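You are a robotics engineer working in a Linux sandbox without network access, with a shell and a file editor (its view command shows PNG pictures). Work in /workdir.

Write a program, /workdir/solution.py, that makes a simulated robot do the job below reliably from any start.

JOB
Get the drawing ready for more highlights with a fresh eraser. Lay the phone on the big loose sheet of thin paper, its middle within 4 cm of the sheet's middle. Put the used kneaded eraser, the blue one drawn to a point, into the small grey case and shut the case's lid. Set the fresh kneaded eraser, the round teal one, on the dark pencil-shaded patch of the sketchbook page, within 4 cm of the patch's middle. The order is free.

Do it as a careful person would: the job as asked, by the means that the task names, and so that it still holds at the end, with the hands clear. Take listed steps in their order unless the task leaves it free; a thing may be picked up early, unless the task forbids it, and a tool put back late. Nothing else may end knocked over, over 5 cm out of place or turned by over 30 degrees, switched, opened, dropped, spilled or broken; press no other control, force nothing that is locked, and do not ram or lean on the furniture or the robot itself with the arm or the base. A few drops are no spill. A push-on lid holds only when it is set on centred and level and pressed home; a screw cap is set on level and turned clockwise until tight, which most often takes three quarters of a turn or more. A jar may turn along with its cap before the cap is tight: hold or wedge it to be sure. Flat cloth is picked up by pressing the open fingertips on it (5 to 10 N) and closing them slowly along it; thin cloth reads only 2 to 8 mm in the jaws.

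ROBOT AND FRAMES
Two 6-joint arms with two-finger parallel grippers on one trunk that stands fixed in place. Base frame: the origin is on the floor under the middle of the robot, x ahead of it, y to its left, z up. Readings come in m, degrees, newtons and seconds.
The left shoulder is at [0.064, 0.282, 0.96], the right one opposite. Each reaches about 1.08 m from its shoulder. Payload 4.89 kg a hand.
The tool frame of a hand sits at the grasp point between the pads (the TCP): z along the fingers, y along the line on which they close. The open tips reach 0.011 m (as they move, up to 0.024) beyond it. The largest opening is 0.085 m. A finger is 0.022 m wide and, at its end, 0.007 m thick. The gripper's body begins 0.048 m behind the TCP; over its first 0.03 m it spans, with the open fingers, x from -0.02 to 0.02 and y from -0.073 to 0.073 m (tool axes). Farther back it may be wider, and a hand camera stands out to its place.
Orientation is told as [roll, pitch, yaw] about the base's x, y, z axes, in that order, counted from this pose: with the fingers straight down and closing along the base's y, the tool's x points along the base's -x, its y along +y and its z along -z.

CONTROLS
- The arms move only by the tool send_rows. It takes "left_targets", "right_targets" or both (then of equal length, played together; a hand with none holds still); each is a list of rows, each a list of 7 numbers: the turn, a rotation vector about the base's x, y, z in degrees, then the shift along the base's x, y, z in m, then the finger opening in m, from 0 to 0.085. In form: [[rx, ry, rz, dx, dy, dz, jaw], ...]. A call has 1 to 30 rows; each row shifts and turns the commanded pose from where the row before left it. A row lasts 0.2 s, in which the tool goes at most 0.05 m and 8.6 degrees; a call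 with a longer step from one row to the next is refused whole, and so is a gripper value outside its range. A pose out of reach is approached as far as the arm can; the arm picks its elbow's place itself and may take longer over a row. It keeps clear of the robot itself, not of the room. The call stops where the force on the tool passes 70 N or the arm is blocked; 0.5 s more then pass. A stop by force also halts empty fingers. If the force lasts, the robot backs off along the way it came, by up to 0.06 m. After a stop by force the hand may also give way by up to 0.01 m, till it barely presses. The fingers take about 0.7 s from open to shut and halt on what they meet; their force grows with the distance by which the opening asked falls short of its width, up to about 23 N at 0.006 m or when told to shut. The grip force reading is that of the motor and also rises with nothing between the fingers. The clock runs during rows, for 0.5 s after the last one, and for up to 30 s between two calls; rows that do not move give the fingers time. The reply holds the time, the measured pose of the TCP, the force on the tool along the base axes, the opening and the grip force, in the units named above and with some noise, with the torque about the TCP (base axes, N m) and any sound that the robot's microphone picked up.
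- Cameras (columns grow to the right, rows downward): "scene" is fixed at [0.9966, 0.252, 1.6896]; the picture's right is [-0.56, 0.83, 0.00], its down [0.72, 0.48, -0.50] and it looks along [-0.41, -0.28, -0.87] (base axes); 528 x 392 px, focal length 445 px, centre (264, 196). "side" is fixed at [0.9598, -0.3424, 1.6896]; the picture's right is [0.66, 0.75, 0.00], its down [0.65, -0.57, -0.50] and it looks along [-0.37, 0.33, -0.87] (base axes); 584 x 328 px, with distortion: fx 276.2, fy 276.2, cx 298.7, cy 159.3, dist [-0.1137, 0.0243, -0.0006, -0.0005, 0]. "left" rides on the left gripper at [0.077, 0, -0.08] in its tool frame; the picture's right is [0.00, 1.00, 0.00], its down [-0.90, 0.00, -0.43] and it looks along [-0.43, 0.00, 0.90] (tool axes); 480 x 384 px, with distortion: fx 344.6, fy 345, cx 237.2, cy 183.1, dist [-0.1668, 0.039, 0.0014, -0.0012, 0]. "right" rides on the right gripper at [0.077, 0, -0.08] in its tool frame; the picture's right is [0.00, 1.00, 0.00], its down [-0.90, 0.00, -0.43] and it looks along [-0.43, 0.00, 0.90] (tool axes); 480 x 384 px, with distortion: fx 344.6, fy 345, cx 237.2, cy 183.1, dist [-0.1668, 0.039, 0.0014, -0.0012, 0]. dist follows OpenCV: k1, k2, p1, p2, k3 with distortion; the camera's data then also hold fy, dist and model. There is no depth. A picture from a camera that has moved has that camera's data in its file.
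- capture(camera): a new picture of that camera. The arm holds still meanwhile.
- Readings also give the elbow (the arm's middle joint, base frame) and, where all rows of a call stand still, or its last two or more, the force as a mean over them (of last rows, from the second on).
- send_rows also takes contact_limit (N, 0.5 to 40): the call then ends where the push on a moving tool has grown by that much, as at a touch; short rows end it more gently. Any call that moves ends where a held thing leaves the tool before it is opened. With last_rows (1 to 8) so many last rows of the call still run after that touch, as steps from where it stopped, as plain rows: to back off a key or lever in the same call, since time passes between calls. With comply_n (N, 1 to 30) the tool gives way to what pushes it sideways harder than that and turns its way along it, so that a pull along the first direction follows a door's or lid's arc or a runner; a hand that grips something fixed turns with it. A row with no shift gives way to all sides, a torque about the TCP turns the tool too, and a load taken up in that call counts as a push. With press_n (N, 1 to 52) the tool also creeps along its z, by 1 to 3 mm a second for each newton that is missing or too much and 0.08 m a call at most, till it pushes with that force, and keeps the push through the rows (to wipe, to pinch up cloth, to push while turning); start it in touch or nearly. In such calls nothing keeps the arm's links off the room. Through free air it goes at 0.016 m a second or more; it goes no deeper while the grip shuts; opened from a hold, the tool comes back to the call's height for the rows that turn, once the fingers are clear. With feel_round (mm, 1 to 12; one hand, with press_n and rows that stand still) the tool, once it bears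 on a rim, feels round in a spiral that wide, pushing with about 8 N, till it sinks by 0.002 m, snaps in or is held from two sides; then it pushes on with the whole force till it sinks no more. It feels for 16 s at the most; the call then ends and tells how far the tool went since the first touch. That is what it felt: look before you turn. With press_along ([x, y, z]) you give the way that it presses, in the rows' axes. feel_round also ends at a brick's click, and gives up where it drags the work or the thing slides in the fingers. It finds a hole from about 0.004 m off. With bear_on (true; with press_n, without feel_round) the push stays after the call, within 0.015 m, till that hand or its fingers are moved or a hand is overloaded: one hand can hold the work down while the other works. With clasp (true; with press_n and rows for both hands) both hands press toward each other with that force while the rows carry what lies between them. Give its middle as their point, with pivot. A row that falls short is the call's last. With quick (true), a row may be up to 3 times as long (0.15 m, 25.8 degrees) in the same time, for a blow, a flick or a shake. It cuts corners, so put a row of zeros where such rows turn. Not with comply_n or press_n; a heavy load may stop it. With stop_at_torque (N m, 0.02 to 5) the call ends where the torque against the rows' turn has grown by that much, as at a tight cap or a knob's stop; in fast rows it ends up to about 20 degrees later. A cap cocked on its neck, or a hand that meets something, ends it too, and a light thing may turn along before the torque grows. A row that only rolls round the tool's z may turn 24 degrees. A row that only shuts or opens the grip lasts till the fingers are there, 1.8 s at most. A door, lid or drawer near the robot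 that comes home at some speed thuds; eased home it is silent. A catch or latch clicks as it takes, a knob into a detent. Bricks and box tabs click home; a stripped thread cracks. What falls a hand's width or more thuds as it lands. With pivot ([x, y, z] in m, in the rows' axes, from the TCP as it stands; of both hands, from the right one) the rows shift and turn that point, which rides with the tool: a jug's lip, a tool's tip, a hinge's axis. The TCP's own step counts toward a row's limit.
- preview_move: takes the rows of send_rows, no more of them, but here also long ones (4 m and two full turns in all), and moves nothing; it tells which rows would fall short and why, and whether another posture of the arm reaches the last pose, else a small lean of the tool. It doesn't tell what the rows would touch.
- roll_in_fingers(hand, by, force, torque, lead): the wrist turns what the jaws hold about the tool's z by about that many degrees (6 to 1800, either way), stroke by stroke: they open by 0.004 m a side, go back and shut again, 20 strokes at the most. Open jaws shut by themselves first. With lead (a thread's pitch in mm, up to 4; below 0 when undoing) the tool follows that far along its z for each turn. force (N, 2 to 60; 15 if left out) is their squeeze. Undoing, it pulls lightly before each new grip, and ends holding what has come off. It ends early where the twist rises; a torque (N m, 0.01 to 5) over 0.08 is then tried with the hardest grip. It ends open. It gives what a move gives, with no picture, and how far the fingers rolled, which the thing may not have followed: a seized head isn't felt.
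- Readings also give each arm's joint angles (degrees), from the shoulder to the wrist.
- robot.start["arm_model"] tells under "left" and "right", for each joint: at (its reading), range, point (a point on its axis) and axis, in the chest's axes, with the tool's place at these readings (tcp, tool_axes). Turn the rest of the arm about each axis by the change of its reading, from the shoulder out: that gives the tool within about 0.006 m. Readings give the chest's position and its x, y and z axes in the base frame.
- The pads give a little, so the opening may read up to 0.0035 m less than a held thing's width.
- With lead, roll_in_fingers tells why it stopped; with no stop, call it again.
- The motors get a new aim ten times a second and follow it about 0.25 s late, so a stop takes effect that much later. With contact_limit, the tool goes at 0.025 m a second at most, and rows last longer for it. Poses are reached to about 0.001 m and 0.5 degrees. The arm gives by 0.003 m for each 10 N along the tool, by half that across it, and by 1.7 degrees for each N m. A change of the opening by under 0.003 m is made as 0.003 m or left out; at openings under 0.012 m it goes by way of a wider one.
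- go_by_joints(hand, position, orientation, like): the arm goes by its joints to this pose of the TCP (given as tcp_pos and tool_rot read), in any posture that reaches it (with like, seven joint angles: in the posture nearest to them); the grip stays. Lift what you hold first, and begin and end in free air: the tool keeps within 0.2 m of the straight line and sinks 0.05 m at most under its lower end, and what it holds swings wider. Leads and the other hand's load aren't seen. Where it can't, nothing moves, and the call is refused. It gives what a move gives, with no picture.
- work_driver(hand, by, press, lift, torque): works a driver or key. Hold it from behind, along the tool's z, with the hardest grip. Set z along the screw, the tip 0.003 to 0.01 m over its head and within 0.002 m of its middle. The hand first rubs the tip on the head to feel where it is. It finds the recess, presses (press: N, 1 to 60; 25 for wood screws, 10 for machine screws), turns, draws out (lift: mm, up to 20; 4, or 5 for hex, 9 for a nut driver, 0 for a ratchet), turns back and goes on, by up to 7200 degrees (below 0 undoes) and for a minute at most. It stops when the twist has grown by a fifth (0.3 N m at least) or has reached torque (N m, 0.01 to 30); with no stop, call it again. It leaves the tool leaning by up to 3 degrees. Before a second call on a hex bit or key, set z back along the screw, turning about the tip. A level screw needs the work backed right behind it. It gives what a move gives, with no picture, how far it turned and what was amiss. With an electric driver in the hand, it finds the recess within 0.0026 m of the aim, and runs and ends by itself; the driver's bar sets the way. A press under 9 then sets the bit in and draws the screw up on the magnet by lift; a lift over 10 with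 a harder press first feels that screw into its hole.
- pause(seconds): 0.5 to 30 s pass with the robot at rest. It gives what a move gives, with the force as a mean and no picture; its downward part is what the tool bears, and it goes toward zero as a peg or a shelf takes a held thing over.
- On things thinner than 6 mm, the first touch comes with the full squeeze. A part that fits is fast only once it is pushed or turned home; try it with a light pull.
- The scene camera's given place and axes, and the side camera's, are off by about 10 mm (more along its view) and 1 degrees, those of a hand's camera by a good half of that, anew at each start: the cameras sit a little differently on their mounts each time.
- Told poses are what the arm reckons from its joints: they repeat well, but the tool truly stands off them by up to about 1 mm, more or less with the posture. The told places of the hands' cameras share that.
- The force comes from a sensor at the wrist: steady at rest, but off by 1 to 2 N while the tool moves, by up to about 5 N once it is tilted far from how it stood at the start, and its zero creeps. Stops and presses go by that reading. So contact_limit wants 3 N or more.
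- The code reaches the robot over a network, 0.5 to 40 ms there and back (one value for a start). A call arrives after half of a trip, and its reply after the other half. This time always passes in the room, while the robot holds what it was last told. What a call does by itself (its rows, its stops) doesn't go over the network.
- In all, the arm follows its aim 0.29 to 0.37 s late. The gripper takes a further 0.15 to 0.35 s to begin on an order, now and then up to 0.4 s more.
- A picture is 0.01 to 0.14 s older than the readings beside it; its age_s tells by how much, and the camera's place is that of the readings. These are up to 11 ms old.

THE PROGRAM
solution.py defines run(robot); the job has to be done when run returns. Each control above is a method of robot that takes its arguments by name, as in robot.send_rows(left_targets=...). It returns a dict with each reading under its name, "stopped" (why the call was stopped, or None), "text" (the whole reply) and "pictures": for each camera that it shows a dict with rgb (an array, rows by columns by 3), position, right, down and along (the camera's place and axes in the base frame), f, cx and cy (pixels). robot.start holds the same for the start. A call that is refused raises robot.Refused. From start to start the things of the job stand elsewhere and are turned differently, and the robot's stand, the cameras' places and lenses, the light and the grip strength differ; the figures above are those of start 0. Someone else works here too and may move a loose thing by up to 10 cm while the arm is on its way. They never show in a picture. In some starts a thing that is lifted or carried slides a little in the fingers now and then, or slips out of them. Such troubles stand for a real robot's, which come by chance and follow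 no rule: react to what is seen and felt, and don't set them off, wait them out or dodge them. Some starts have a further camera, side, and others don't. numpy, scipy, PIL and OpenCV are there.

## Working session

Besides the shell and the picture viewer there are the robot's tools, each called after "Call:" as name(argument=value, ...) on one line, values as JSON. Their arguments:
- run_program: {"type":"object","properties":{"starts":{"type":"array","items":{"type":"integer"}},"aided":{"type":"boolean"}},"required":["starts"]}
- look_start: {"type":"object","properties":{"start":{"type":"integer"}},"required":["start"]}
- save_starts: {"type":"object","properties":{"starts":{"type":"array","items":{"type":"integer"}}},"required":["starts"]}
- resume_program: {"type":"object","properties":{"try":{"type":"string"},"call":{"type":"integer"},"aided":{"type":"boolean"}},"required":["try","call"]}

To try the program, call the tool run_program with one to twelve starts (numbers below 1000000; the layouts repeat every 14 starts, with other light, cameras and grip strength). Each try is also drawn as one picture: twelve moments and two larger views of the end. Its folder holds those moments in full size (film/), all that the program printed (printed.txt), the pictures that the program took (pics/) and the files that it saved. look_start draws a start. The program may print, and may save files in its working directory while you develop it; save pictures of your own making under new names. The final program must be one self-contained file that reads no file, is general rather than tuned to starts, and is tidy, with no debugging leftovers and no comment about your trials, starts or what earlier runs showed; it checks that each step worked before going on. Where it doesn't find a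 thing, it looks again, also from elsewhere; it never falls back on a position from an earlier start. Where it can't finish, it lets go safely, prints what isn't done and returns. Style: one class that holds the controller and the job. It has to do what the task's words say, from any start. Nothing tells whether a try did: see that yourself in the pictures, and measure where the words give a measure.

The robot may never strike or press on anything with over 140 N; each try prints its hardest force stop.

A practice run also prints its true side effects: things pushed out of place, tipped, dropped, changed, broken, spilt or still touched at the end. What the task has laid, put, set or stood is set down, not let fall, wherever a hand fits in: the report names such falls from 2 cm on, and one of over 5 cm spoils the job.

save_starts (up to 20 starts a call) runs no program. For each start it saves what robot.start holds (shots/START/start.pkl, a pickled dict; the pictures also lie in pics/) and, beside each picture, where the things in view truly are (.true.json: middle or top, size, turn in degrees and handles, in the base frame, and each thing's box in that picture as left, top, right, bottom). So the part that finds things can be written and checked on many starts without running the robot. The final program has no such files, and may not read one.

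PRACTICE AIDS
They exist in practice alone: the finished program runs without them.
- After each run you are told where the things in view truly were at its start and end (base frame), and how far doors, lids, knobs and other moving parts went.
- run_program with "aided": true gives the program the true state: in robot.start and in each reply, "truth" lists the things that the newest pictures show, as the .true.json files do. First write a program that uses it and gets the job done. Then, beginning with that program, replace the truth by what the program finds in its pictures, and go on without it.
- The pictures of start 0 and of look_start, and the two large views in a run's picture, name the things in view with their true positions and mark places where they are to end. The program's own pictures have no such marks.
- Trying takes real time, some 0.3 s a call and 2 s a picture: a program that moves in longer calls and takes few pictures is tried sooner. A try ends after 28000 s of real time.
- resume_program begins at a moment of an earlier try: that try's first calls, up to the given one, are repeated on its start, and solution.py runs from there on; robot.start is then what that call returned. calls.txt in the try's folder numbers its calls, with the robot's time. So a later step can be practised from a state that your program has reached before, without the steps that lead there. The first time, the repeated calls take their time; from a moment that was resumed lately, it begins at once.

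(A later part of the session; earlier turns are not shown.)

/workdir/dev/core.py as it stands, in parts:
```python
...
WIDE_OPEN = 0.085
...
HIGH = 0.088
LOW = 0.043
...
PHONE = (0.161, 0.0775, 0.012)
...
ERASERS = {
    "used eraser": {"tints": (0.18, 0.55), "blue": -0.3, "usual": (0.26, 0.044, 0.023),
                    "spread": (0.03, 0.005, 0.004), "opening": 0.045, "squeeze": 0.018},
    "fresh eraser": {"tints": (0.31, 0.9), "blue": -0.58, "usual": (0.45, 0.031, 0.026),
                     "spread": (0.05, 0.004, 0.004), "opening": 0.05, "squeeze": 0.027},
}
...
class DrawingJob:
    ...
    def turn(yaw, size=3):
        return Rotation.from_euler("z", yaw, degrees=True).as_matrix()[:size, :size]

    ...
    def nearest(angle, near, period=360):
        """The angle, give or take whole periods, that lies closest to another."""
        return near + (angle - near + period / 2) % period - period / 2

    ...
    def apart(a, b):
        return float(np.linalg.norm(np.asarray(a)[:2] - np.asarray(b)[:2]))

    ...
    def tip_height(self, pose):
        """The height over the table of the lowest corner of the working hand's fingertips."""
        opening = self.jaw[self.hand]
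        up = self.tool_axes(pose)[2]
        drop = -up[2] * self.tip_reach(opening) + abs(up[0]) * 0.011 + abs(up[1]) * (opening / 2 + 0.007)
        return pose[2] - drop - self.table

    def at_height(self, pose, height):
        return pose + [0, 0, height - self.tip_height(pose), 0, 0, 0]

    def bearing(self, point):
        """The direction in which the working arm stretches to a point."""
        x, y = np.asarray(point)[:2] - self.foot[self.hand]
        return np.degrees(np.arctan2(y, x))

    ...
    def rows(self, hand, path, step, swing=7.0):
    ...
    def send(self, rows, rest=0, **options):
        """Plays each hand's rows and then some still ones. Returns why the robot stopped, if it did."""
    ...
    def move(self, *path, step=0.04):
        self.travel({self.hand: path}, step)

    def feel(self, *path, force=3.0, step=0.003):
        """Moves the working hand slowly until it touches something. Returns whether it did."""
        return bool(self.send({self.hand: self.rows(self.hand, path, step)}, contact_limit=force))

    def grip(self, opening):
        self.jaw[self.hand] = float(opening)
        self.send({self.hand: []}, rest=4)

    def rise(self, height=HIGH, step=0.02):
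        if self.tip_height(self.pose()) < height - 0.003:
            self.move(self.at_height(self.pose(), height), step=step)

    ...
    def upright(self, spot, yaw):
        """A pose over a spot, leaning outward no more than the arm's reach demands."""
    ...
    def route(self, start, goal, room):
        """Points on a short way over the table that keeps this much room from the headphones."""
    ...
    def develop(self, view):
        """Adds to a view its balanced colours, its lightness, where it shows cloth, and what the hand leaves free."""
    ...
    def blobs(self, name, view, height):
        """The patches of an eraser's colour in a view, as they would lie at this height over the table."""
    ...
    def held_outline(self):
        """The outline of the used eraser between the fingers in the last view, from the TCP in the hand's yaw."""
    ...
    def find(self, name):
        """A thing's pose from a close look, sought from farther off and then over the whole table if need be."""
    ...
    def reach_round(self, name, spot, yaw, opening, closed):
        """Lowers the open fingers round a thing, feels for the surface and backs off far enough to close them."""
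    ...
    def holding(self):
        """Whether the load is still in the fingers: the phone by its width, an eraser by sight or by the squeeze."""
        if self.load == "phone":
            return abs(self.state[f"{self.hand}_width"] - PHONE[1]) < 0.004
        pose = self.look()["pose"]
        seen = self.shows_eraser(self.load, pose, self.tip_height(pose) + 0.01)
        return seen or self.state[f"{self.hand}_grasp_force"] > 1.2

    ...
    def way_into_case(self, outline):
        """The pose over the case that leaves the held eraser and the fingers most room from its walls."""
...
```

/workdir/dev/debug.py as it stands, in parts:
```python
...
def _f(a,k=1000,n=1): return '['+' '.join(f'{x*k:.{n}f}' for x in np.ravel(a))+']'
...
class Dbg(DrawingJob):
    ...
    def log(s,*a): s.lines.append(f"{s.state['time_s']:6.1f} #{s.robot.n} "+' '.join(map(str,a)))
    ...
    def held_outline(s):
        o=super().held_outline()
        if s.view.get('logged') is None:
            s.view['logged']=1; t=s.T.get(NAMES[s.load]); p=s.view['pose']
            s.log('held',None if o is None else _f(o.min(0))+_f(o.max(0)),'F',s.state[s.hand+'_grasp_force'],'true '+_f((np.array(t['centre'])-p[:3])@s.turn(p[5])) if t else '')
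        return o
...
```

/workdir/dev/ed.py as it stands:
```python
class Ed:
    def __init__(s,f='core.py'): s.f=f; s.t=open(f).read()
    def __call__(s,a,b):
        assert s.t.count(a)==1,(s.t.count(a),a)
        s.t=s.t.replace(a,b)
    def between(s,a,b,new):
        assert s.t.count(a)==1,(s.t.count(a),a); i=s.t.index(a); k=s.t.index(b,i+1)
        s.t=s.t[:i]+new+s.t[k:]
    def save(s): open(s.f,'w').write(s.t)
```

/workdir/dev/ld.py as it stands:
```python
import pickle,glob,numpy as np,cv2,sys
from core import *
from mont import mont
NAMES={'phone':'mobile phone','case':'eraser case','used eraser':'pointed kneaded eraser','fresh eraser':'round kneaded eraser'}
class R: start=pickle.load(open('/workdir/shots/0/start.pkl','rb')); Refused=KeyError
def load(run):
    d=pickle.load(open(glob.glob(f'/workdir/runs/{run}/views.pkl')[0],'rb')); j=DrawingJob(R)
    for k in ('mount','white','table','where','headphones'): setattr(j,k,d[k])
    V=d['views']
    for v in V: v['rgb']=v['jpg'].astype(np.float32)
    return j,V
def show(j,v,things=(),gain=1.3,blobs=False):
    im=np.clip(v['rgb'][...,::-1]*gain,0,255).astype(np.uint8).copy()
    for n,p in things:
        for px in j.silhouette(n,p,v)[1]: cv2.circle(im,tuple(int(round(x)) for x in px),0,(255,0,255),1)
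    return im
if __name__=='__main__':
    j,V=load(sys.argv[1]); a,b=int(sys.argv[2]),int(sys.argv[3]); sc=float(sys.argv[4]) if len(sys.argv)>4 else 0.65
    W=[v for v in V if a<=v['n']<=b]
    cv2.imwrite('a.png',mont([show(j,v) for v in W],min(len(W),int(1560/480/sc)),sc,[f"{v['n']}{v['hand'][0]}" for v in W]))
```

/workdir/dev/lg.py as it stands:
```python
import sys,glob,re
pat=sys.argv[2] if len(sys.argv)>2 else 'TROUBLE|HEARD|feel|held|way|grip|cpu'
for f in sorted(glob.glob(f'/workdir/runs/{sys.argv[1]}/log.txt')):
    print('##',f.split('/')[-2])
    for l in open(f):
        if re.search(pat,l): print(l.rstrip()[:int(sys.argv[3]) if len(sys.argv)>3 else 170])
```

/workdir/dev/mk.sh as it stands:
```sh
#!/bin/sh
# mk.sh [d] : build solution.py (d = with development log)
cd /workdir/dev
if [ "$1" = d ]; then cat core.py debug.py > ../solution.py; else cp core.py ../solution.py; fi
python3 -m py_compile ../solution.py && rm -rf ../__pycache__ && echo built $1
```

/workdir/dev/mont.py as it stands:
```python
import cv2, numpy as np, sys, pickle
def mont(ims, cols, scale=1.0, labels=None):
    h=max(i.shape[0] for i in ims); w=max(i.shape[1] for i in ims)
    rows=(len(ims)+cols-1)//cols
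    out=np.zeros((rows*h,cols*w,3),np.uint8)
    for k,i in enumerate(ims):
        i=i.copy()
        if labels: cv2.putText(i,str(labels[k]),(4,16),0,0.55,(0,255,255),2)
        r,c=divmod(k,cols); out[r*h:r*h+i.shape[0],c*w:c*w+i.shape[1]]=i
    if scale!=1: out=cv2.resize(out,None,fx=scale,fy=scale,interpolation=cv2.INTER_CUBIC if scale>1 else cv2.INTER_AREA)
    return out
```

```bash
cd /workdir/dev; cat > e1.py <<'EOF'
from ed import Ed
rep=Ed()
rep('''spread; the opening with which the fingers come round it, and the one from which they begin to squeeze.''',
    '''spread; the opening with which the fingers come round it, and the one at which they hold it.''')
rep('"opening": 0.05, "squeeze": 0.027}','"opening": 0.05, "squeeze": 0.024}')
rep('''# The share of its outline''','''# The outline of the used eraser as the fingers usually hold it, its point toward +x.
HELD_OUTLINE = np.array([(0.028, 0), (0.018, 0.006), (-0.018, 0.007), (-0.022, 0), (-0.018, -0.007), (0.018, -0.006)])
# The share of its outline''')
rep('''            if self.state["stopped"]:
                break
        return self.state["stopped"]
''','''            if self.slipped():
                raise RuntimeError(f"the {self.load} slipped out of the fingers")
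            if self.state["stopped"]:
                break
        return self.state["stopped"]

    def slipped(self):
        return bool(self.load) and "left the tool" in str(self.state["stopped"])
''')
rep.between('''    def held_outline(self):''','''    def fit_headphones''','''    def held_outline(self):
        """The held used eraser's outline, from the TCP in the hand's yaw: as last seen, or as usual if in shadow."""
        pose = self.view["pose"]
        own_axes = self.turn(self.where["used eraser"][2] - self.taken_from[5], 2)
        for blob in self.blobs("used eraser", self.view, self.tip_height(pose) + 0.005):
            if self.apart(blob["pose"], pose) < 0.016 and blob["traits"][1] > 0.04:
                outline = (blob["outline"] - pose[:2]) @ self.turn(pose[5], 2)
                blackened_point = outline[np.argmax(outline @ own_axes[:, 0])] + 0.003 * own_axes[:, 0]
                return np.vstack([outline, blackened_point])
        return HELD_OUTLINE @ own_axes.T

''')
rep.between('''    def lift(self, height):''','''    # ----------------------------------------------------------------- the job''','''    def carrying_height(self):
        return 0.03 if self.load == "phone" else LOW

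    def lift(self):
        self.rise(self.carrying_height(), step=0.008)
        if not self.holding():
            raise RuntimeError(f"the {self.load} did not come up")

    def take_phone(self):
        """Takes the phone by its long sides, a little off its middle so as to spare the keys."""
        phone = self.find("phone")
        spot = phone[:2] + self.turn(phone[2], 2) @ [-0.012, 0]
        self.reach_round("phone", spot, self.nearest(phone[2], self.bearing(spot), 180), WIDE_OPEN, PHONE[1])
        self.grip(PHONE[1] - 0.007)
        self.lift()

    def take_eraser(self, name, attempt):
        """Takes an eraser across its length. It keeps its dents, so the fingers close no further than they must."""
        eraser = self.find(name)
        yaw = eraser[2] if name == "used eraser" else self.bearing(eraser) + 60 * attempt
        opening = ERASERS[name]["opening"] - 0.002 * attempt
        squeeze = ERASERS[name]["squeeze"] - min(0.0018 * attempt, 0.005)
        self.reach_round(name, eraser, self.nearest(yaw, self.bearing(eraser), 180), opening, squeeze)
        self.grip(squeeze)
        if self.state[f"{self.hand}_grasp_force"] < 1.5 and squeeze > 0.016:
            self.grip(squeeze - 0.0031)
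        self.lift()

    def carry(self, goal):
        """Carries the load low over the table, round the headphones, and higher only near the case's open lid."""
        room, step = (0.09, 0.02) if self.load == "phone" else (0.05, 0.035)
        low = self.carrying_height()

        def height(pose):
            if self.lid_pushed or "case" not in self.where:
                return low
            return np.interp(self.apart(pose, self.where["case"]), (0.11, 0.17), (HIGH, low))

        self.rise(height(self.pose()))
        self.move(*[self.at_height(pose, height(pose)) for pose in self.route(self.pose(), goal, room)], step=step)

    def release(self, gap):
        """Opens the fingers by a gap and draws them up."""
        self.where[self.load] = np.r_[self.pose()[:2], self.pose()[5]]
        self.load = None
        self.grip(min(self.jaw[self.hand] + gap, WIDE_OPEN))
        self.rise(LOW, step=0.005)
        self.rise()

    def set_down(self):
        """Lowers the load until it rests, and lets go."""
        self.feel(self.at_height(self.pose(), -0.002))
        self.release(0.015)

    def recover(self, carry_back):
        """After a mishap, sets down whatever the hand may still hold and lifts the hand clear."""
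        if self.slipped():
            self.release(0.015)
        elif self.load:
            if carry_back:
                self.carry(self.taken_from)
            self.set_down()
        self.rise()

''')
rep('''        """Carries the used eraser low over the table, up past the lid, and sets it on the case's floor."""
        self.take_eraser("used eraser", attempt)
        above = self.way_into_case(self.held_outline())
        self.move(*[self.at_height(pose, np.interp(self.apart(pose, above), (0.11, 0.17), (HIGH, LOW)))
                    for pose in self.route(self.pose(), above, 0.05)])
''','''        """Takes the used eraser to the case and sets it on the case's floor."""
        self.take_eraser("used eraser", attempt)
        self.carry(self.way_into_case(self.held_outline()))
''')
rep('''        goal = self.upright(self.where["sheet"][:2] + offset, self.pose()[5])
        self.move(*self.route(self.pose(), self.at_height(goal, 0.03), 0.09), step=0.02)
''','''        self.carry(self.upright(self.where["sheet"][:2] + offset, self.pose()[5]))
''')
rep('''        goal = self.upright(self.where["patch"], self.bearing(self.where["patch"]))
        self.move(*self.route(self.pose(), self.at_height(goal, LOW), 0.05), step=0.03)
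''','''        self.carry(self.upright(self.where["patch"], self.bearing(self.where["patch"])))
''')
rep('''        for _ in range(2):
            try:
                return self.recover()
''','''        for carry_back in (True, False):
            try:
                return self.recover(carry_back)
''')
rep.save()
EOF
python3 e1.py; awk 'length>120' core.py
cat > t_h.py <<'EOF'
import glob,sys
from ld import *
for f in sorted(glob.glob('/workdir/runs/01[5-7]*')):
    j,V=load(f.split('/')[-1]); out=[]
    for v in V:
        if v['load']=='used eraser':
            j.develop(v); j.hand=v['hand']; j.jaw[j.hand]=v['opening']; p=v['pose']
            b=[b for b in j.blobs('used eraser',v,j.tip_height(p)+0.005) if j.apart(b['pose'],p)<0.03]
            out.append(f"{j.tip_height(p)*1000:.0f}:"+','.join(f"{x['traits'][1]*1000:.0f}@{j.apart(x['pose'],p)*1000:.0f}" for x in b))
    print(f[-3:],' '.join(out))
EOF
python3 t_h.py
```

```text
101 43:48@1 88:49@1 43:50@0
102 43:50@1 88:50@2 43:51@2
103 42:51@1 88:50@2 43:51@2
104 43:48@0 88:48@1 43:49@0
105 42:50@1 89:50@1 43:51@1
106 43:48@1 88:48@1 43:49@1
107 42:50@1 88:49@1 43:49@1
108 44:35@20 43:51@1 88:52@0 43:52@1
110 43:49@1 88:50@2 43:49@2
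111 43:54@1 88:29@12 111:32@15 110:32@15 43:14@25,27@13
112 43:48@2 88:48@3 43:50@1
113 43:51@2 88:51@1 111:44@9 43:50@0
200 42:50@0 88:50@1 44:52@1
201 43:46@2 88:45@3 43:48@2
202 43:50@1 88:49@0 43:49@0
203 42:51@0 89:51@0 43:51@1
204 43:51@0 88:50@1 43:51@1
205 42:51@1 88:50@2 43:52@2
206 43:50@2 88:50@1 43:51@1
207 43:50@1 88:52@1 43:52@1
208 43:49@0 88:50@1 43:50@0
209 43:66@3 88:27@22,21@16 88:29@21,21@16
```

```bash
cd /workdir/dev; sed -i 's/blob\["traits"\]\[1\] > 0.04:/blob["traits"][1] > 0.045:/' core.py
cat > fake.py <<'EOF'

# exercise of the recovery code: errors raised inside the program itself
class Fake(Dbg):
    n_carry=None
    def carry(s,goal):
        super().carry(goal)
        s.n_carry=s.n_carry or {}
        s.n_carry[s.load]=s.n_carry.get(s.load,0)+1
        if s.n_carry[s.load]==1: raise RuntimeError('test error after carrying the '+s.load)
    def held_outline(s):
        o=HELD_OUTLINE @ s.turn(s.where["used eraser"][2] - s.taken_from[5], 2).T
        seen=super().held_outline(); s.log('nominal',_f(o.min(0))+_f(o.max(0)))
        return o
Dbg=Fake
EOF
sed -i 's/o=super().held_outline()$/o=DrawingJob.held_outline(s)/' debug.py
cat core.py debug.py fake.py > ../solution.py; python3 -m py_compile ../solution.py && rm -rf ../__pycache__
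```

```text
(no output)
```

Call:
run_program(starts=[209,115], aided=true)

```text
start 209: the program ran to its end; ended at 291 s after 216 calls; force stops 0; side effects: none; picture: runs/018_start209/film.png
truly, at the start (base frame, m): mobile phone middle [0.699, -0.134, 0.771], turned -91.0 degrees; sketchbook middle [0.814, -0.151, 0.763], turned -91.0 degrees; pointed kneaded eraser middle [0.695, -0.266, 0.772]; eraser case middle [0.429, -0.174, 0.773], turned -45.0 degrees; eraser case lid middle [0.459, -0.144, 0.812], turned to 120.0 degrees (shut 0.0, open 120.0); round kneaded eraser middle [0.896, 0.129, 0.769]; headphones power key middle [0.702, 0.161, 0.831], slid to -0.0 (shut 0.0, open 0.001); plain ear cup middle [0.63, 0.149, 0.801], turned to 0.0 degrees (shut 0.0, open 95.0); keyed ear cup middle [0.722, 0.171, 0.8], turned to 0.0 degrees (shut 0.0, open 95.0); folding headphones middle [0.668, 0.162, 0.784], turned -90.0 degrees; white eraser chip middle [0.666, 0.102, 0.762], turned -90.0 degrees; clear wrapper middle [0.902, 0.133, 0.761], its own corners [[0.886, 0.152, 0.76], [0.877, 0.114, 0.76], [0.919, 0.115, 0.761], [0.923, 0.156, 0.762]], 100% lying open; plain wooden pencil middle [0.939, 0.074, 0.763], turned 175.0 degrees; thin paper sheet middle [0.81, -0.095, 0.765], its own corners [[0.604, 0.059, 0.764], [0.585, -0.218, 0.765], [1.022, -0.249, 0.765], [1.014, 0.03, 0.765]], 100% lying open
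truly, at the end (base frame, m): mobile phone middle [0.812, -0.094, 0.771], turned -91.0 degrees; sketchbook middle [0.814, -0.151, 0.763], turned -91.0 degrees; pointed kneaded eraser middle [0.43, -0.173, 0.769]; eraser case middle [0.429, -0.174, 0.773], turned -45.0 degrees; eraser case lid middle [0.427, -0.176, 0.787], turned to -0.0 degrees (shut 0.0, open 120.0); round kneaded eraser middle [0.702, -0.271, 0.775]
truly, parts that move: eraser case lid turns from 0 (shut) to 120 (open) degrees: 120 at the start, -0 to 120 on the way, -0 at the end; headphones power key slides from 0 (shut) to 1 (open) mm: -0 at the start, -0 to -0 on the way, -0 at the end; plain ear cup turns from 0 (shut) to 95 (open) degrees: 0 at the start, 0 to 0 on the way, 0 at the end; keyed ear cup turns from 0 (shut) to 95 (open) degrees: 0 at the start, 0 to 0 on the way, 0 at the end; phone volume key slides from 0 (shut) to 1 (open) mm: -0 at the start, -0 to -0 on the way, -0 at the end; phone power key slides from 0 (shut) to 1 (open) mm: -0 at the start, -0 to -0 on the way, -0 at the end
Setback: test error after carrying the used eraser
Setback: test error after carrying the phone
Setback: test error after carrying the fresh eraser
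All done.

start 115: the program ran to its end; ended at 314 s after 228 calls; force stops 0; side effects: none; picture: runs/018_start115/film.png
truly, at the start (base frame, m): mobile phone middle [0.699, -0.084, 0.771], turned -91.0 degrees; sketchbook middle [0.814, -0.101, 0.763], turned -91.0 degrees; pointed kneaded eraser middle [0.695, -0.216, 0.772]; eraser case middle [0.473, -0.111, 0.773], turned 159.0 degrees; eraser case lid middle [0.458, -0.15, 0.812], turned to 120.0 degrees (shut 0.0, open 120.0); round kneaded eraser middle [0.896, 0.178, 0.769]; plain ear cup middle [0.63, 0.199, 0.801], turned to 0.0 degrees (shut 0.0, open 95.0); white eraser chip middle [0.666, 0.152, 0.762], turned -90.0 degrees; folding headphones middle [0.668, 0.212, 0.784], turned -90.0 degrees; keyed ear cup middle [0.722, 0.22, 0.8], turned to 0.0 degrees (shut 0.0, open 95.0); phone power key middle [0.71, -0.123, 0.771], slid to -0.0 (shut 0.0, open 0.001); phone volume key middle [0.738, -0.124, 0.771], slid to -0.0 (shut 0.0, open 0.001); thin paper sheet middle [0.81, -0.045, 0.765], its own corners [[0.605, 0.108, 0.764], [0.585, -0.168, 0.765], [1.022, -0.199, 0.765], [1.014, 0.08, 0.765]], 100% lying open; clear wrapper middle [0.902, 0.183, 0.761], its own corners [[0.886, 0.202, 0.76], [0.877, 0.164, 0.76], [0.919, 0.165, 0.761], [0.924, 0.206, 0.762]], 100% lying open
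truly, at the end (base frame, m): mobile phone middle [0.812, -0.045, 0.771], turned -91.0 degrees; sketchbook middle [0.814, -0.101, 0.763], turned -91.0 degrees; pointed kneaded eraser middle [0.472, -0.111, 0.769]; eraser case middle [0.473, -0.111, 0.773], turned 159.0 degrees; eraser case lid middle [0.474, -0.108, 0.787], turned to -0.0 degrees (shut 0.0, open 120.0); round kneaded eraser middle [0.702, -0.22, 0.776]
truly, parts that move: eraser case lid turns from 0 (shut) to 120 (open) degrees: 120 at the start, -0 to 120 on the way, -0 at the end; plain ear cup turns from 0 (shut) to 95 (open) degrees: 0 at the start, 0 to 0 on the way, 0 at the end; keyed ear cup turns from 0 (shut) to 95 (open) degrees: 0 at the start, 0 to 0 on the way, 0 at the end; phone power key slides from 0 (shut) to 1 (open) mm: -0 at the start, -0 to -0 on the way, -0 at the end; phone volume key slides from 0 (shut) to 1 (open) mm: -0 at the start, -0 to -0 on the way, -0 at the end; headphones power key slides from 0 (shut) to 1 (open) mm: -0 at the start, -0 to -0 on the way, -0 at the end
Setback: test error after carrying the used eraser
Setback: test error after carrying the phone
Setback: the fresh eraser slipped out of the fingers
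Setback: test error after carrying the fresh eraser
All done.
```

```bash
cd /workdir; python3 dev/lg.py '018*' 'TROUBLE|held|nominal|grip|detect (used|fresh)|feel True' 140
```

```text
## 018_start115
  32.5 #25 detect used eraser r 4 [0.695 -0.215][113]  err [0.4 1.4] [26 34 9]0.05 [26 43 21]0.06
  32.5 #25 detect fresh eraser r 4 [0.895 0.178][231]  err [-1.2 -0.1] [41 26 24]0.03 [44 31 22]0.03
  42.7 #31 detect used eraser r 1 [0.696 -0.215][112]  err [1.0 0.6] [26 46 25]0.06
  48.6 #35 feel True tips 5.8 lean [-0 -0] yaw -68
  51.9 #38 grip 18.0 0.019 1.9
  54.0 #40 held [-27.4 -7.5][20.6 7.6] F 1.0 true [0.2 -0.5 -18.4]
  54.0 #40 nominal [-28.0 -7.0][22.0 7.0]
  57.1 #42 TROUBLE stow_eraser RuntimeError('test error after carrying the used eraser')
  63.6 #44 feel True tips 5.9 lean [0 0] yaw -69
  65.4 #45 grip 33.0 0.0333 0.1
  78.4 #53 detect used eraser r 1 [0.695 -0.215][111]  err [0.4 1.0] [27 48 22]0.05
  84.4 #57 feel True tips 5.9 lean [0 -0] yaw -70
  87.7 #60 grip 16.2 0.0167 2.2
  89.7 #62 held [-28.1 -6.8][21.5 6.8] F 2.1 true [0.4 -0.5 -18.8]
  89.7 #62 nominal [-28.0 -7.0][22.0 7.0]
  92.8 #65 held [-27.4 -6.6][21.9 7.1] F 1.5 true [-0.2 -0.3 -19.1]
  92.8 #65 nominal [-28.0 -7.0][22.0 7.0]
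  98.6 #69 feel True tips 3.4 lean [-0 0] yaw -72
 101.7 #71 grip 21.2 0.0218 0.1
 127.8 #85 feel True tips 28.6 lean [0 0] yaw -91
 146.4 #100 feel True tips 7.0 lean [0 0] yaw -2
 149.5 #103 grip 70.5 0.0789 23.7
 153.4 #106 TROUBLE lay_phone RuntimeError('test error after carrying the phone')
 158.3 #108 feel True tips 6.2 lean [-0 -0] yaw -1
 159.9 #109 grip 85.0 0.0853 0.1
 174.8 #122 feel True tips 6.8 lean [0 -0] yaw -1
 177.9 #125 grip 70.5 0.0789 18.9
 184.4 #129 feel True tips 6.8 lean [-0 0] yaw -1
 186.1 #130 grip 85.0 0.0853 0.0
 201.8 #144 detect fresh eraser l 1 None
 205.2 #148 detect fresh eraser l 1 [0.895 0.177][36]  err [-0.7 -0.6] [47 28 26]0.02
 211.2 #152 feel True tips 1.6 lean [-0 0] yaw -16
 214.6 #155 TROUBLE set_eraser RuntimeError('the fresh eraser slipped out of the fingers')
 216.4 #156 grip 39.0 0.0391 0.0
 224.0 #165 detect fresh eraser l 1 None
 227.4 #169 detect fresh eraser l 1 [0.896 0.177][166]  err [-0.3 -0.6] [45 30 22]0.02
 234.8 #173 feel True tips 1.7 lean [-0 0] yaw 44
 238.0 #176 grip 22.2 0.0231 2.8
 244.7 #181 TROUBLE set_eraser RuntimeError('test error after carrying the fresh eraser')
 253.3 #183 feel True tips 2.6 lean [0 -0] yaw 44
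 255.2 #184 grip 37.2 0.0377 0.1
 263.1 #193 detect fresh eraser l 1 None
 266.5 #197 detect fresh eraser l 1 [0.896 0.177][14]  err [-0.5 -1.1] [43 28 22]0.02
 274.0 #201 feel True tips 1.1 lean [0 -0] yaw -76
 277.4 #204 grip 20.4 0.0221 4.2
 287.8 #210 feel True tips 6.4 lean [-3 -4] yaw -45
 289.7 #211 grip 35.4 0.0354 0.0
 302.4 #217 detect fresh eraser r 1 [0.702 -0.220][303]  err [0.1 0.0] [49 28 26]0.03
 310.9 #227 detect fresh eraser r 1 [0.702 -0.220][303]  err [0.4 -0.3] [49 28 25]0.03
## 018_start209
  32.9 #25 detect used eraser r 4 [0.696 -0.266][114]  err [1.1 0.5] [26 41 19]0.03 [26 44 22]0.05
  32.9 #25 detect fresh eraser r 4 [0.895 0.127][277]  err [-1.1 -2.4] [41 29 24]0.04 [40 23 7]0.11
  42.7 #31 detect used eraser r 1 [0.696 -0.265][112]  err [0.8 1.1] [26 46 24]0.06
  48.6 #35 feel True tips 6.6 lean [0 0] yaw -68
  51.9 #38 grip 18.0 0.0189 1.5
  54.0 #40 held [-27.5 -7.1][20.8 7.1] F 0.7 true [0.5 -1.0 -19.3]
  54.0 #40 nominal [-28.0 -7.0][22.0 7.0]
  57.5 #42 TROUBLE stow_eraser RuntimeError('test error after carrying the used eraser')
  64.4 #44 feel True tips 6.7 lean [0 0] yaw -68
  66.3 #45 grip 33.0 0.0333 0.1
  79.2 #53 detect used eraser r 1 [0.696 -0.264][112]  err [0.7 0.7] [25 49 20]0.04
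  85.2 #57 feel True tips 6.5 lean [-0 0] yaw -68
  88.5 #60 grip 16.2 0.0166 2.2
  90.6 #62 held [-26.1 -6.5][23.0 6.6] F 1.6 true [0.9 -0.6 -19.3]
  90.6 #62 nominal [-28.0 -7.0][22.0 7.0]
  94.2 #65 held [-27.2 -6.6][22.9 6.6] F 1.2 true [1.3 -0.2 -18.7]
  94.2 #65 nominal [-28.0 -7.0][22.0 7.0]
 100.0 #69 feel True tips 3.2 lean [0 0] yaw 5
 103.3 #71 grip 21.2 0.0207 0.1
 124.8 #85 feel True tips 29.1 lean [-0 -0] yaw 44
 140.5 #100 feel True tips 7.5 lean [0 0] yaw -1
 143.7 #103 grip 70.5 0.0788 24.1
 148.8 #106 TROUBLE lay_phone RuntimeError('test error after carrying the phone')
 153.6 #108 feel True tips 7.7 lean [0 0] yaw -1
 155.5 #109 grip 85.0 0.0851 0.1
 170.4 #122 feel True tips 7.5 lean [0 0] yaw -1
 173.8 #125 grip 70.5 0.0788 23.6
 181.5 #129 feel True tips 7.2 lean [-0 -0] yaw -2
 183.3 #130 grip 85.0 0.0851 0.1
 199.4 #144 detect fresh eraser l 1 None
 202.8 #151 detect fresh eraser l 1 [0.896 0.127][262]  err [-0.3 -1.7] [44 30 29]0.03
 208.8 #155 feel True tips 2.0 lean [0 -0] yaw -20
 212.7 #158 grip 24.0 0.0241 1.2
 214.3 #159 grip 20.9 0.0211 3.1
 221.2 #165 TROUBLE set_eraser RuntimeError('test error after carrying the fresh eraser')
 229.5 #167 feel True tips 4.1 lean [0 -0] yaw -19
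 231.3 #168 grip 35.9 0.0359 0.2
 239.0 #177 detect fresh eraser l 1 None
 242.4 #184 detect fresh eraser l 1 [0.896 0.127][157]  err [-0.0 -1.2] [44 34 23]0.03
 250.0 #188 feel True tips 1.8 lean [-0 0] yaw 41
 253.3 #191 grip 22.2 0.0233 3.3
 263.9 #198 feel True tips 6.4 lean [-7 -6] yaw -47
 265.5 #199 grip 37.2 0.0377 0.0
 278.6 #205 detect fresh eraser r 1 [0.702 -0.270][104]  err [0.4 1.2] [44 31 24]0.03
 287.8 #215 detect fresh eraser r 1 [0.703 -0.270][104]  err [0.6 1.2] [45 31 24]0.03
```

```bash
cd /workdir/dev; cat > e1.py <<'EOF'
from ed import Ed
rep=Ed()
rep('''            if self.slipped():
                raise RuntimeError(f"the {self.load} slipped out of the fingers")
            if self.state["stopped"]:
''','''            if self.state["stopped"]:
''')
rep('''        return bool(self.send({self.hand: self.rows(self.hand, path, step)}, contact_limit=force))
''','''        stopped = self.send({self.hand: self.rows(self.hand, path, step)}, contact_limit=force)
        if self.slipped():
            raise RuntimeError(stopped)
        return bool(stopped)
''')
rep.save()
EOF
python3 e1.py; ./mk.sh d
```

```text
built d
```

Call:
run_program(starts=[210,211,212,213,223,237,251,300])

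```text
start 210: the program ran to its end; ended at 208 s after 151 calls; force stops 0; side effects: none; picture: runs/019_start210/film.png
truly, at the start (base frame, m): mobile phone middle [0.563, -0.118, 0.771], turned -87.0 degrees; sketchbook middle [0.679, -0.126, 0.763], turned -86.0 degrees; pointed kneaded eraser middle [0.57, -0.249, 0.772]; eraser case middle [0.413, 0.1, 0.773], turned 1.0 degrees; eraser case lid middle [0.412, 0.142, 0.812], turned to 120.0 degrees (shut 0.0, open 120.0); round kneaded eraser middle [0.846, 0.178, 0.769]; headphones power key middle [0.652, 0.211, 0.831], slid to -0.0 (shut 0.0, open 0.001); keyed ear cup middle [0.672, 0.22, 0.8], turned to 0.0 degrees (shut 0.0, open 95.0); plain ear cup middle [0.58, 0.199, 0.801], turned to 0.0 degrees (shut 0.0, open 95.0); folding headphones middle [0.618, 0.212, 0.784], turned -90.0 degrees; phone volume key middle [0.605, -0.154, 0.771], slid to -0.0 (shut 0.0, open 0.001); white eraser chip middle [0.616, 0.152, 0.762], turned -90.0 degrees; thin paper sheet middle [0.671, -0.07, 0.765], its own corners [[0.454, 0.067, 0.764], [0.457, -0.211, 0.765], [0.895, -0.206, 0.765], [0.864, 0.071, 0.765]], 100% lying open; pencil shaving middle [0.923, -0.285, 0.761], turned -90.0 degrees; clear wrapper middle [0.852, 0.183, 0.761], its own corners [[0.836, 0.202, 0.76], [0.827, 0.164, 0.76], [0.869, 0.165, 0.761], [0.874, 0.206, 0.762]], 100% lying open; plain wooden pencil middle [0.889, 0.124, 0.763], turned 175.0 degrees
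truly, at the end (base frame, m): mobile phone middle [0.673, -0.07, 0.771], turned -86.0 degrees; sketchbook middle [0.679, -0.126, 0.763], turned -86.0 degrees; pointed kneaded eraser middle [0.414, 0.1, 0.77]; eraser case middle [0.413, 0.099, 0.773], turned 2.0 degrees; eraser case lid middle [0.413, 0.097, 0.787], turned to -0.0 degrees (shut 0.0, open 120.0); round kneaded eraser middle [0.578, -0.252, 0.775]; folding headphones middle [0.618, 0.212, 0.784], turned -90.0 degrees
truly, parts that move: eraser case lid turns from 0 (shut) to 120 (open) degrees: 120 at the start, -0 to 120 on the way, -0 at the end; headphones power key slides from 0 (shut) to 1 (open) mm: -0 at the start, -0 to -0 on the way, -0 at the end; keyed ear cup turns from 0 (shut) to 95 (open) degrees: 0 at the start, 0 to 0 on the way, 0 at the end; plain ear cup turns from 0 (shut) to 95 (open) degrees: 0 at the start, 0 to 0 on the way, 0 at the end; phone volume key slides from 0 (shut) to 1 (open) mm: -0 at the start, -0 to -0 on the way, -0 at the end; phone power key slides from 0 (shut) to 1 (open) mm: -0 at the start, -0 to -0 on the way, -0 at the end
Setback: stopped in row 7 (right hand): the held thing left the tool; the commanded pose is now the measured one
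All done.

start 211: the program ran to its end; ended at 184 s after 133 calls; force stops 0; side effects: none; picture: runs/019_start211/film.png
truly, at the start (base frame, m): mobile phone middle [0.649, -0.084, 0.771], turned -91.0 degrees; sketchbook middle [0.764, -0.101, 0.763], turned -91.0 degrees; pointed kneaded eraser middle [0.645, -0.216, 0.772]; eraser case middle [0.414, -0.041, 0.773], turned -141.0 degrees; eraser case lid middle [0.44, -0.074, 0.812], turned to 120.0 degrees (shut 0.0, open 120.0); round kneaded eraser middle [0.846, 0.178, 0.769]; headphones power key middle [0.652, 0.211, 0.831], slid to -0.0 (shut 0.0, open 0.001); plain ear cup middle [0.58, 0.199, 0.801], turned to 0.0 degrees (shut 0.0, open 95.0); folding headphones middle [0.618, 0.212, 0.784], turned -90.0 degrees; keyed ear cup middle [0.672, 0.22, 0.8], turned to 0.0 degrees (shut 0.0, open 95.0); white eraser chip middle [0.616, 0.152, 0.762], turned -90.0 degrees; phone volume key middle [0.688, -0.124, 0.771], slid to -0.0 (shut 0.0, open 0.001); thin paper sheet middle [0.76, -0.045, 0.765], its own corners [[0.555, 0.108, 0.764], [0.535, -0.168, 0.765], [0.972, -0.199, 0.765], [0.964, 0.08, 0.765]], 100% lying open; clear wrapper middle [0.852, 0.183, 0.761], its own corners [[0.836, 0.202, 0.76], [0.827, 0.164, 0.76], [0.869, 0.165, 0.761], [0.874, 0.206, 0.762]], 100% lying open
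truly, at the end (base frame, m): mobile phone middle [0.763, -0.046, 0.771], turned -91.0 degrees; sketchbook middle [0.764, -0.101, 0.763], turned -91.0 degrees; pointed kneaded eraser middle [0.414, -0.041, 0.769]; eraser case middle [0.414, -0.041, 0.773], turned -141.0 degrees; eraser case lid middle [0.412, -0.039, 0.787], turned to -0.0 degrees (shut 0.0, open 120.0); round kneaded eraser middle [0.65, -0.218, 0.775]; folding headphones middle [0.618, 0.212, 0.784], turned -90.0 degrees
truly, parts that move: eraser case lid turns from 0 (shut) to 120 (open) degrees: 120 at the start, -0 to 120 on the way, -0 at the end; headphones power key slides from 0 (shut) to 1 (open) mm: -0 at the start, -0 to -0 on the way, -0 at the end; plain ear cup turns from 0 (shut) to 95 (open) degrees: 0 at the start, 0 to 0 on the way, 0 at the end; keyed ear cup turns from 0 (shut) to 95 (open) degrees: 0 at the start, 0 to 0 on the way, 0 at the end; phone volume key slides from 0 (shut) to 1 (open) mm: -0 at the start, -0 to -0 on the way, -0 at the end; phone power key slides from 0 (shut) to 1 (open) mm: -0 at the start, -0 to -0 on the way, -0 at the end
All done.

start 212: the program ran to its end; ended at 207 s after 137 calls; force stops 0; side effects: none; picture: runs/019_start212/film.png
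truly, at the start (base frame, m): mobile phone middle [0.687, -0.089, 0.771], turned -91.0 degrees; sketchbook middle [0.802, -0.107, 0.763], turned -91.0 degrees; pointed kneaded eraser middle [0.683, -0.221, 0.772]; eraser case middle [0.407, 0.134, 0.773], turned 142.0 degrees; eraser case lid middle [0.381, 0.101, 0.812], turned to 120.0 degrees (shut 0.0, open 120.0); round kneaded eraser middle [0.846, 0.178, 0.769]; headphones power key middle [0.652, 0.211, 0.831], slid to -0.0 (shut 0.0, open 0.001); keyed ear cup middle [0.672, 0.22, 0.8], turned to 0.0 degrees (shut 0.0, open 95.0); plain ear cup middle [0.58, 0.199, 0.801], turned to 0.0 degrees (shut 0.0, open 95.0); folding headphones middle [0.618, 0.212, 0.784], turned -90.0 degrees; white eraser chip middle [0.616, 0.152, 0.762], turned -90.0 degrees; phone volume key middle [0.726, -0.128, 0.771], slid to -0.0 (shut 0.0, open 0.001); clear wrapper middle [0.852, 0.183, 0.761], its own corners [[0.836, 0.202, 0.76], [0.827, 0.164, 0.76], [0.869, 0.165, 0.761], [0.874, 0.206, 0.762]], 100% lying open; plain wooden pencil middle [0.889, 0.124, 0.763], turned 175.0 degrees; thin paper sheet middle [0.799, -0.05, 0.765], its own corners [[0.593, 0.104, 0.764], [0.573, -0.173, 0.765], [1.01, -0.205, 0.765], [1.003, 0.074, 0.765]], 100% lying open
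truly, at the end (base frame, m): mobile phone middle [0.802, -0.051, 0.771], turned -91.0 degrees; sketchbook middle [0.802, -0.107, 0.763], turned -91.0 degrees; pointed kneaded eraser middle [0.406, 0.135, 0.77]; eraser case middle [0.408, 0.135, 0.773], turned 141.0 degrees; eraser case lid middle [0.409, 0.137, 0.787], turned to -0.0 degrees (shut 0.0, open 120.0); round kneaded eraser middle [0.689, -0.224, 0.775]; folding headphones middle [0.618, 0.212, 0.784], turned -90.0 degrees
truly, parts that move: eraser case lid turns from 0 (shut) to 120 (open) degrees: 120 at the start, -0 to 120 on the way, -0 at the end; headphones power key slides from 0 (shut) to 1 (open) mm: -0 at the start, -0 to -0 on the way, -0 at the end; keyed ear cup turns from 0 (shut) to 95 (open) degrees: 0 at the start, 0 to 0 on the way, 0 at the end; plain ear cup turns from 0 (shut) to 95 (open) degrees: 0 at the start, 0 to 0 on the way, 0 at the end; phone volume key slides from 0 (shut) to 1 (open) mm: -0 at the start, -0 to -0 on the way, -0 at the end; phone power key slides from 0 (shut) to 1 (open) mm: -0 at the start, -0 to -0 on the way, -0 at the end
All done.

start 213: the program ran to its end; ended at 191 s after 135 calls; force stops 0; side effects: none; picture: runs/019_start213/film.png
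truly, at the start (base frame, m): mobile phone middle [0.699, -0.084, 0.771], turned -91.0 degrees; sketchbook middle [0.814, -0.101, 0.763], turned -91.0 degrees; pointed kneaded eraser middle [0.695, -0.216, 0.772]; eraser case middle [0.473, -0.111, 0.773], turned 159.0 degrees; eraser case lid middle [0.458, -0.15, 0.812], turned to 120.0 degrees (shut 0.0, open 120.0); round kneaded eraser middle [0.896, 0.178, 0.769]; plain ear cup middle [0.63, 0.199, 0.801], turned to 0.0 degrees (shut 0.0, open 95.0); headphones power key middle [0.702, 0.211, 0.831], slid to -0.0 (shut 0.0, open 0.001); white eraser chip middle [0.666, 0.152, 0.762], turned -90.0 degrees; folding headphones middle [0.668, 0.212, 0.784], turned -90.0 degrees; keyed ear cup middle [0.722, 0.22, 0.8], turned to 0.0 degrees (shut 0.0, open 95.0); phone volume key middle [0.738, -0.124, 0.771], slid to -0.0 (shut 0.0, open 0.001); thin paper sheet middle [0.81, -0.045, 0.765], its own corners [[0.605, 0.108, 0.764], [0.585, -0.168, 0.765], [1.022, -0.199, 0.765], [1.014, 0.08, 0.765]], 100% lying open; clear wrapper middle [0.902, 0.183, 0.761], its own corners [[0.886, 0.202, 0.76], [0.877, 0.164, 0.76], [0.919, 0.165, 0.761], [0.924, 0.206, 0.762]], 100% lying open
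truly, at the end (base frame, m): mobile phone middle [0.813, -0.046, 0.771], turned -91.0 degrees; sketchbook middle [0.814, -0.101, 0.763], turned -91.0 degrees; pointed kneaded eraser middle [0.473, -0.112, 0.769]; eraser case middle [0.473, -0.111, 0.773], turned 159.0 degrees; eraser case lid middle [0.474, -0.108, 0.787], turned to -0.0 degrees (shut 0.0, open 120.0); round kneaded eraser middle [0.701, -0.219, 0.774]
truly, parts that move: eraser case lid turns from 0 (shut) to 120 (open) degrees: 120 at the start, -0 to 120 on the way, -0 at the end; plain ear cup turns from 0 (shut) to 95 (open) degrees: 0 at the start, 0 to 0 on the way, 0 at the end; headphones power key slides from 0 (shut) to 1 (open) mm: -0 at the start, -0 to -0 on the way, -0 at the end; keyed ear cup turns from 0 (shut) to 95 (open) degrees: 0 at the start, 0 to 0 on the way, 0 at the end; phone volume key slides from 0 (shut) to 1 (open) mm: -0 at the start, -0 to -0 on the way, -0 at the end; phone power key slides from 0 (shut) to 1 (open) mm: -0 at the start, -0 to -0 on the way, -0 at the end
All done.

start 223: the program ran to its end; ended at 225 s after 179 calls; force stops 0; side effects: none; picture: runs/019_start223/film.png
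truly, at the start (base frame, m): mobile phone middle [0.699, -0.134, 0.771], turned -91.0 degrees; sketchbook middle [0.814, -0.151, 0.763], turned -91.0 degrees; pointed kneaded eraser middle [0.695, -0.266, 0.772]; eraser case middle [0.429, -0.174, 0.773], turned -45.0 degrees; eraser case lid middle [0.459, -0.144, 0.812], turned to 120.0 degrees (shut 0.0, open 120.0); round kneaded eraser middle [0.896, 0.129, 0.769]; headphones power key middle [0.702, 0.161, 0.831], slid to -0.0 (shut 0.0, open 0.001); plain ear cup middle [0.63, 0.149, 0.801], turned to 0.0 degrees (shut 0.0, open 95.0); keyed ear cup middle [0.722, 0.171, 0.8], turned to 0.0 degrees (shut 0.0, open 95.0); folding headphones middle [0.668, 0.162, 0.784], turned -90.0 degrees; white eraser chip middle [0.666, 0.102, 0.762], turned -90.0 degrees; clear wrapper middle [0.902, 0.133, 0.761], its own corners [[0.886, 0.152, 0.76], [0.877, 0.114, 0.76], [0.919, 0.115, 0.761], [0.923, 0.156, 0.762]], 100% lying open; thin paper sheet middle [0.81, -0.095, 0.765], its own corners [[0.604, 0.059, 0.764], [0.585, -0.218, 0.765], [1.022, -0.249, 0.765], [1.014, 0.03, 0.765]], 100% lying open; plain wooden pencil middle [0.939, 0.074, 0.763], turned 175.0 degrees
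truly, at the end (base frame, m): mobile phone middle [0.814, -0.097, 0.771], turned -92.0 degrees; sketchbook middle [0.814, -0.151, 0.763], turned -91.0 degrees; pointed kneaded eraser middle [0.43, -0.173, 0.769]; eraser case middle [0.429, -0.175, 0.773], turned -45.0 degrees; eraser case lid middle [0.427, -0.176, 0.787], turned to -0.0 degrees (shut 0.0, open 120.0); round kneaded eraser middle [0.703, -0.269, 0.775]
truly, parts that move: eraser case lid turns from 0 (shut) to 120 (open) degrees: 120 at the start, -0 to 120 on the way, -0 at the end; headphones power key slides from 0 (shut) to 1 (open) mm: -0 at the start, -0 to -0 on the way, -0 at the end; plain ear cup turns from 0 (shut) to 95 (open) degrees: 0 at the start, 0 to 0 on the way, 0 at the end; keyed ear cup turns from 0 (shut) to 95 (open) degrees: 0 at the start, 0 to 0 on the way, 0 at the end; phone power key slides from 0 (shut) to 1 (open) mm: -0 at the start, -0 to -0 on the way, -0 at the end; phone volume key slides from 0 (shut) to 1 (open) mm: -0 at the start, -0 to -0 on the way, -0 at the end
Setback: stopped in row 6 (right hand): the held thing left the tool; the commanded pose is now the measured one
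Setback: stopped in row 8 (right hand): the held thing left the tool; the commanded pose is now the measured one
All done.

start 237: the program ran to its end; ended at 182 s after 141 calls; force stops 0; side effects: none; picture: runs/019_start237/film.png
truly, at the start (base frame, m): mobile phone middle [0.699, -0.134, 0.771], turned -91.0 degrees; sketchbook middle [0.814, -0.151, 0.763], turned -91.0 degrees; pointed kneaded eraser middle [0.695, -0.266, 0.772]; eraser case middle [0.429, -0.174, 0.773], turned -45.0 degrees; eraser case lid middle [0.459, -0.144, 0.812], turned to 120.0 degrees (shut 0.0, open 120.0); round kneaded eraser middle [0.896, 0.129, 0.769]; plain ear cup middle [0.63, 0.149, 0.801], turned to 0.0 degrees (shut 0.0, open 95.0); folding headphones middle [0.668, 0.162, 0.784], turned -90.0 degrees; keyed ear cup middle [0.722, 0.171, 0.8], turned to 0.0 degrees (shut 0.0, open 95.0); white eraser chip middle [0.666, 0.102, 0.762], turned -90.0 degrees
truly, at the end (base frame, m): mobile phone middle [0.811, -0.095, 0.771], turned -91.0 degrees; sketchbook middle [0.814, -0.151, 0.763], turned -91.0 degrees; pointed kneaded eraser middle [0.429, -0.174, 0.77]; eraser case middle [0.429, -0.174, 0.773], turned -45.0 degrees; eraser case lid middle [0.427, -0.176, 0.787], turned to -0.0 degrees (shut 0.0, open 120.0); round kneaded eraser middle [0.705, -0.269, 0.775]
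truly, parts that move: eraser case lid turns from 0 (shut) to 120 (open) degrees: 120 at the start, -0 to 120 on the way, -0 at the end; plain ear cup turns from 0 (shut) to 95 (open) degrees: 0 at the start, 0 to 0 on the way, 0 at the end; keyed ear cup turns from 0 (shut) to 95 (open) degrees: 0 at the start, 0 to 0 on the way, 0 at the end; headphones power key slides from 0 (shut) to 1 (open) mm: -0 at the start, -0 to -0 on the way, -0 at the end; phone power key slides from 0 (shut) to 1 (open) mm: -0 at the start, -0 to -0 on the way, -0 at the end; phone volume key slides from 0 (shut) to 1 (open) mm: -0 at the start, -0 to -0 on the way, -0 at the end
All done.

start 251: the program ran to its end; ended at 186 s after 139 calls; force stops 0; side effects: none; picture: runs/019_start251/film.png
truly, at the start (base frame, m): mobile phone middle [0.699, -0.134, 0.771], turned -91.0 degrees; sketchbook middle [0.814, -0.151, 0.763], turned -91.0 degrees; pointed kneaded eraser middle [0.695, -0.266, 0.772]; eraser case middle [0.429, -0.174, 0.773], turned -45.0 degrees; eraser case lid middle [0.459, -0.145, 0.812], turned to 120.0 degrees (shut 0.0, open 120.0); round kneaded eraser middle [0.896, 0.128, 0.769]; headphones power key middle [0.702, 0.161, 0.831], slid to -0.0 (shut 0.0, open 0.001); plain ear cup middle [0.63, 0.149, 0.801], turned to 0.0 degrees (shut 0.0, open 95.0); folding headphones middle [0.668, 0.162, 0.784], turned -90.0 degrees; keyed ear cup middle [0.722, 0.17, 0.8], turned to 0.0 degrees (shut 0.0, open 95.0); white eraser chip middle [0.666, 0.102, 0.762], turned -90.0 degrees; clear wrapper middle [0.902, 0.133, 0.761], its own corners [[0.886, 0.152, 0.76], [0.877, 0.114, 0.76], [0.919, 0.115, 0.761], [0.924, 0.156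, 0.762]], 100% lying open; thin paper sheet middle [0.81, -0.095, 0.765], its own corners [[0.604, 0.058, 0.764], [0.585, -0.218, 0.765], [1.022, -0.249, 0.765], [1.014, 0.03, 0.765]], 100% lying open; plain wooden pencil middle [0.939, 0.074, 0.763], turned 175.0 degrees
truly, at the end (base frame, m): mobile phone middle [0.812, -0.094, 0.771], turned -91.0 degrees; sketchbook middle [0.814, -0.151, 0.763], turned -91.0 degrees; pointed kneaded eraser middle [0.429, -0.174, 0.769]; eraser case middle [0.428, -0.175, 0.773], turned -45.0 degrees; eraser case lid middle [0.427, -0.176, 0.787], turned to -0.0 degrees (shut 0.0, open 120.0); round kneaded eraser middle [0.703, -0.269, 0.775]
truly, parts that move: eraser case lid turns from 0 (shut) to 120 (open) degrees: 120 at the start, -0 to 120 on the way, -0 at the end; headphones power key slides from 0 (shut) to 1 (open) mm: -0 at the start, -0 to -0 on the way, -0 at the end; plain ear cup turns from 0 (shut) to 95 (open) degrees: 0 at the start, 0 to 0 on the way, 0 at the end; keyed ear cup turns from 0 (shut) to 95 (open) degrees: 0 at the start, 0 to 0 on the way, 0 at the end; phone power key slides from 0 (shut) to 1 (open) mm: -0 at the start, -0 to -0 on the way, -0 at the end; phone volume key slides from 0 (shut) to 1 (open) mm: -0 at the start, -0 to -0 on the way, -0 at the end
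All done.

start 300: the program ran to its end; ended at 205 s after 143 calls; force stops 0; side effects: none; picture: runs/019_start300/film.png
truly, at the start (base frame, m): mobile phone middle [0.683, -0.009, 0.771], turned 177.0 degrees; sketchbook middle [0.661, -0.123, 0.763], turned 177.0 degrees; pointed kneaded eraser middle [0.551, 0.0, 0.772]; eraser case middle [0.25, -0.072, 0.773], turned 43.0 degrees; eraser case lid middle [0.221, -0.042, 0.812], turned to 120.0 degrees (shut 0.0, open 120.0); round kneaded eraser middle [0.846, 0.178, 0.769]; headphones power key middle [0.652, 0.211, 0.831], slid to -0.0 (shut 0.0, open 0.001); plain ear cup middle [0.58, 0.199, 0.801], turned to 0.0 degrees (shut 0.0, open 95.0); folding headphones middle [0.618, 0.212, 0.784], turned -90.0 degrees; white eraser chip middle [0.616, 0.152, 0.762], turned -90.0 degrees; keyed ear cup middle [0.672, 0.22, 0.8], turned to 0.0 degrees (shut 0.0, open 95.0); phone power key middle [0.643, -0.019, 0.771], slid to -0.0 (shut 0.0, open 0.001); phone volume key middle [0.642, -0.047, 0.771], slid to -0.0 (shut 0.0, open 0.001); thin paper sheet middle [0.717, -0.122, 0.765], its own corners [[0.879, 0.078, 0.764], [0.603, 0.108, 0.765], [0.555, -0.328, 0.765], [0.834, -0.33, 0.765]], 100% lying open; clear wrapper middle [0.852, 0.183, 0.761], its own corners [[0.836, 0.202, 0.76], [0.827, 0.164, 0.76], [0.869, 0.165, 0.761], [0.874, 0.206, 0.762]], 100% lying open; sketchbook cover middle [0.628, -0.552, 0.755], turned to -2.0 degrees (shut 180.0, open 0.0)
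truly, at the end (base frame, m): mobile phone middle [0.717, -0.125, 0.771], turned 176.0 degrees; sketchbook middle [0.661, -0.123, 0.763], turned 177.0 degrees; pointed kneaded eraser middle [0.252, -0.073, 0.77]; eraser case middle [0.25, -0.072, 0.773], turned 43.0 degrees; eraser case lid middle [0.252, -0.074, 0.787], turned to -0.0 degrees (shut 0.0, open 120.0); round kneaded eraser middle [0.551, -0.005, 0.775]; sketchbook cover middle [0.628, -0.552, 0.755], turned to -2.0 degrees (shut 180.0, open 0.0); folding headphones middle [0.618, 0.212, 0.784], turned -90.0 degrees; plain ear cup middle [0.58, 0.199, 0.801], turned to 0.0 degrees (shut 0.0, open 95.0)
truly, parts that move: eraser case lid turns from 0 (shut) to 120 (open) degrees: 120 at the start, -0 to 120 on the way, -0 at the end; headphones power key slides from 0 (shut) to 1 (open) mm: -0 at the start, -0 to -0 on the way, -0 at the end; plain ear cup turns from 0 (shut) to 95 (open) degrees: 0 at the start, 0 to 0 on the way, 0 at the end; keyed ear cup turns from 0 (shut) to 95 (open) degrees: 0 at the start, 0 to 0 on the way, 0 at the end; phone power key slides from 0 (shut) to 1 (open) mm: -0 at the start, -0 to -0 on the way, -0 at the end; phone volume key slides from 0 (shut) to 1 (open) mm: -0 at the start, -0 to -0 on the way, -0 at the end; sketchbook cover turns from 180 (shut) to 0 (open) degrees: -2 at the start, -2 to -2 on the way, -2 at the end
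Setback: stopped in row 6 (right hand): the held thing left the tool; the commanded pose is now the measured one
All done.
```

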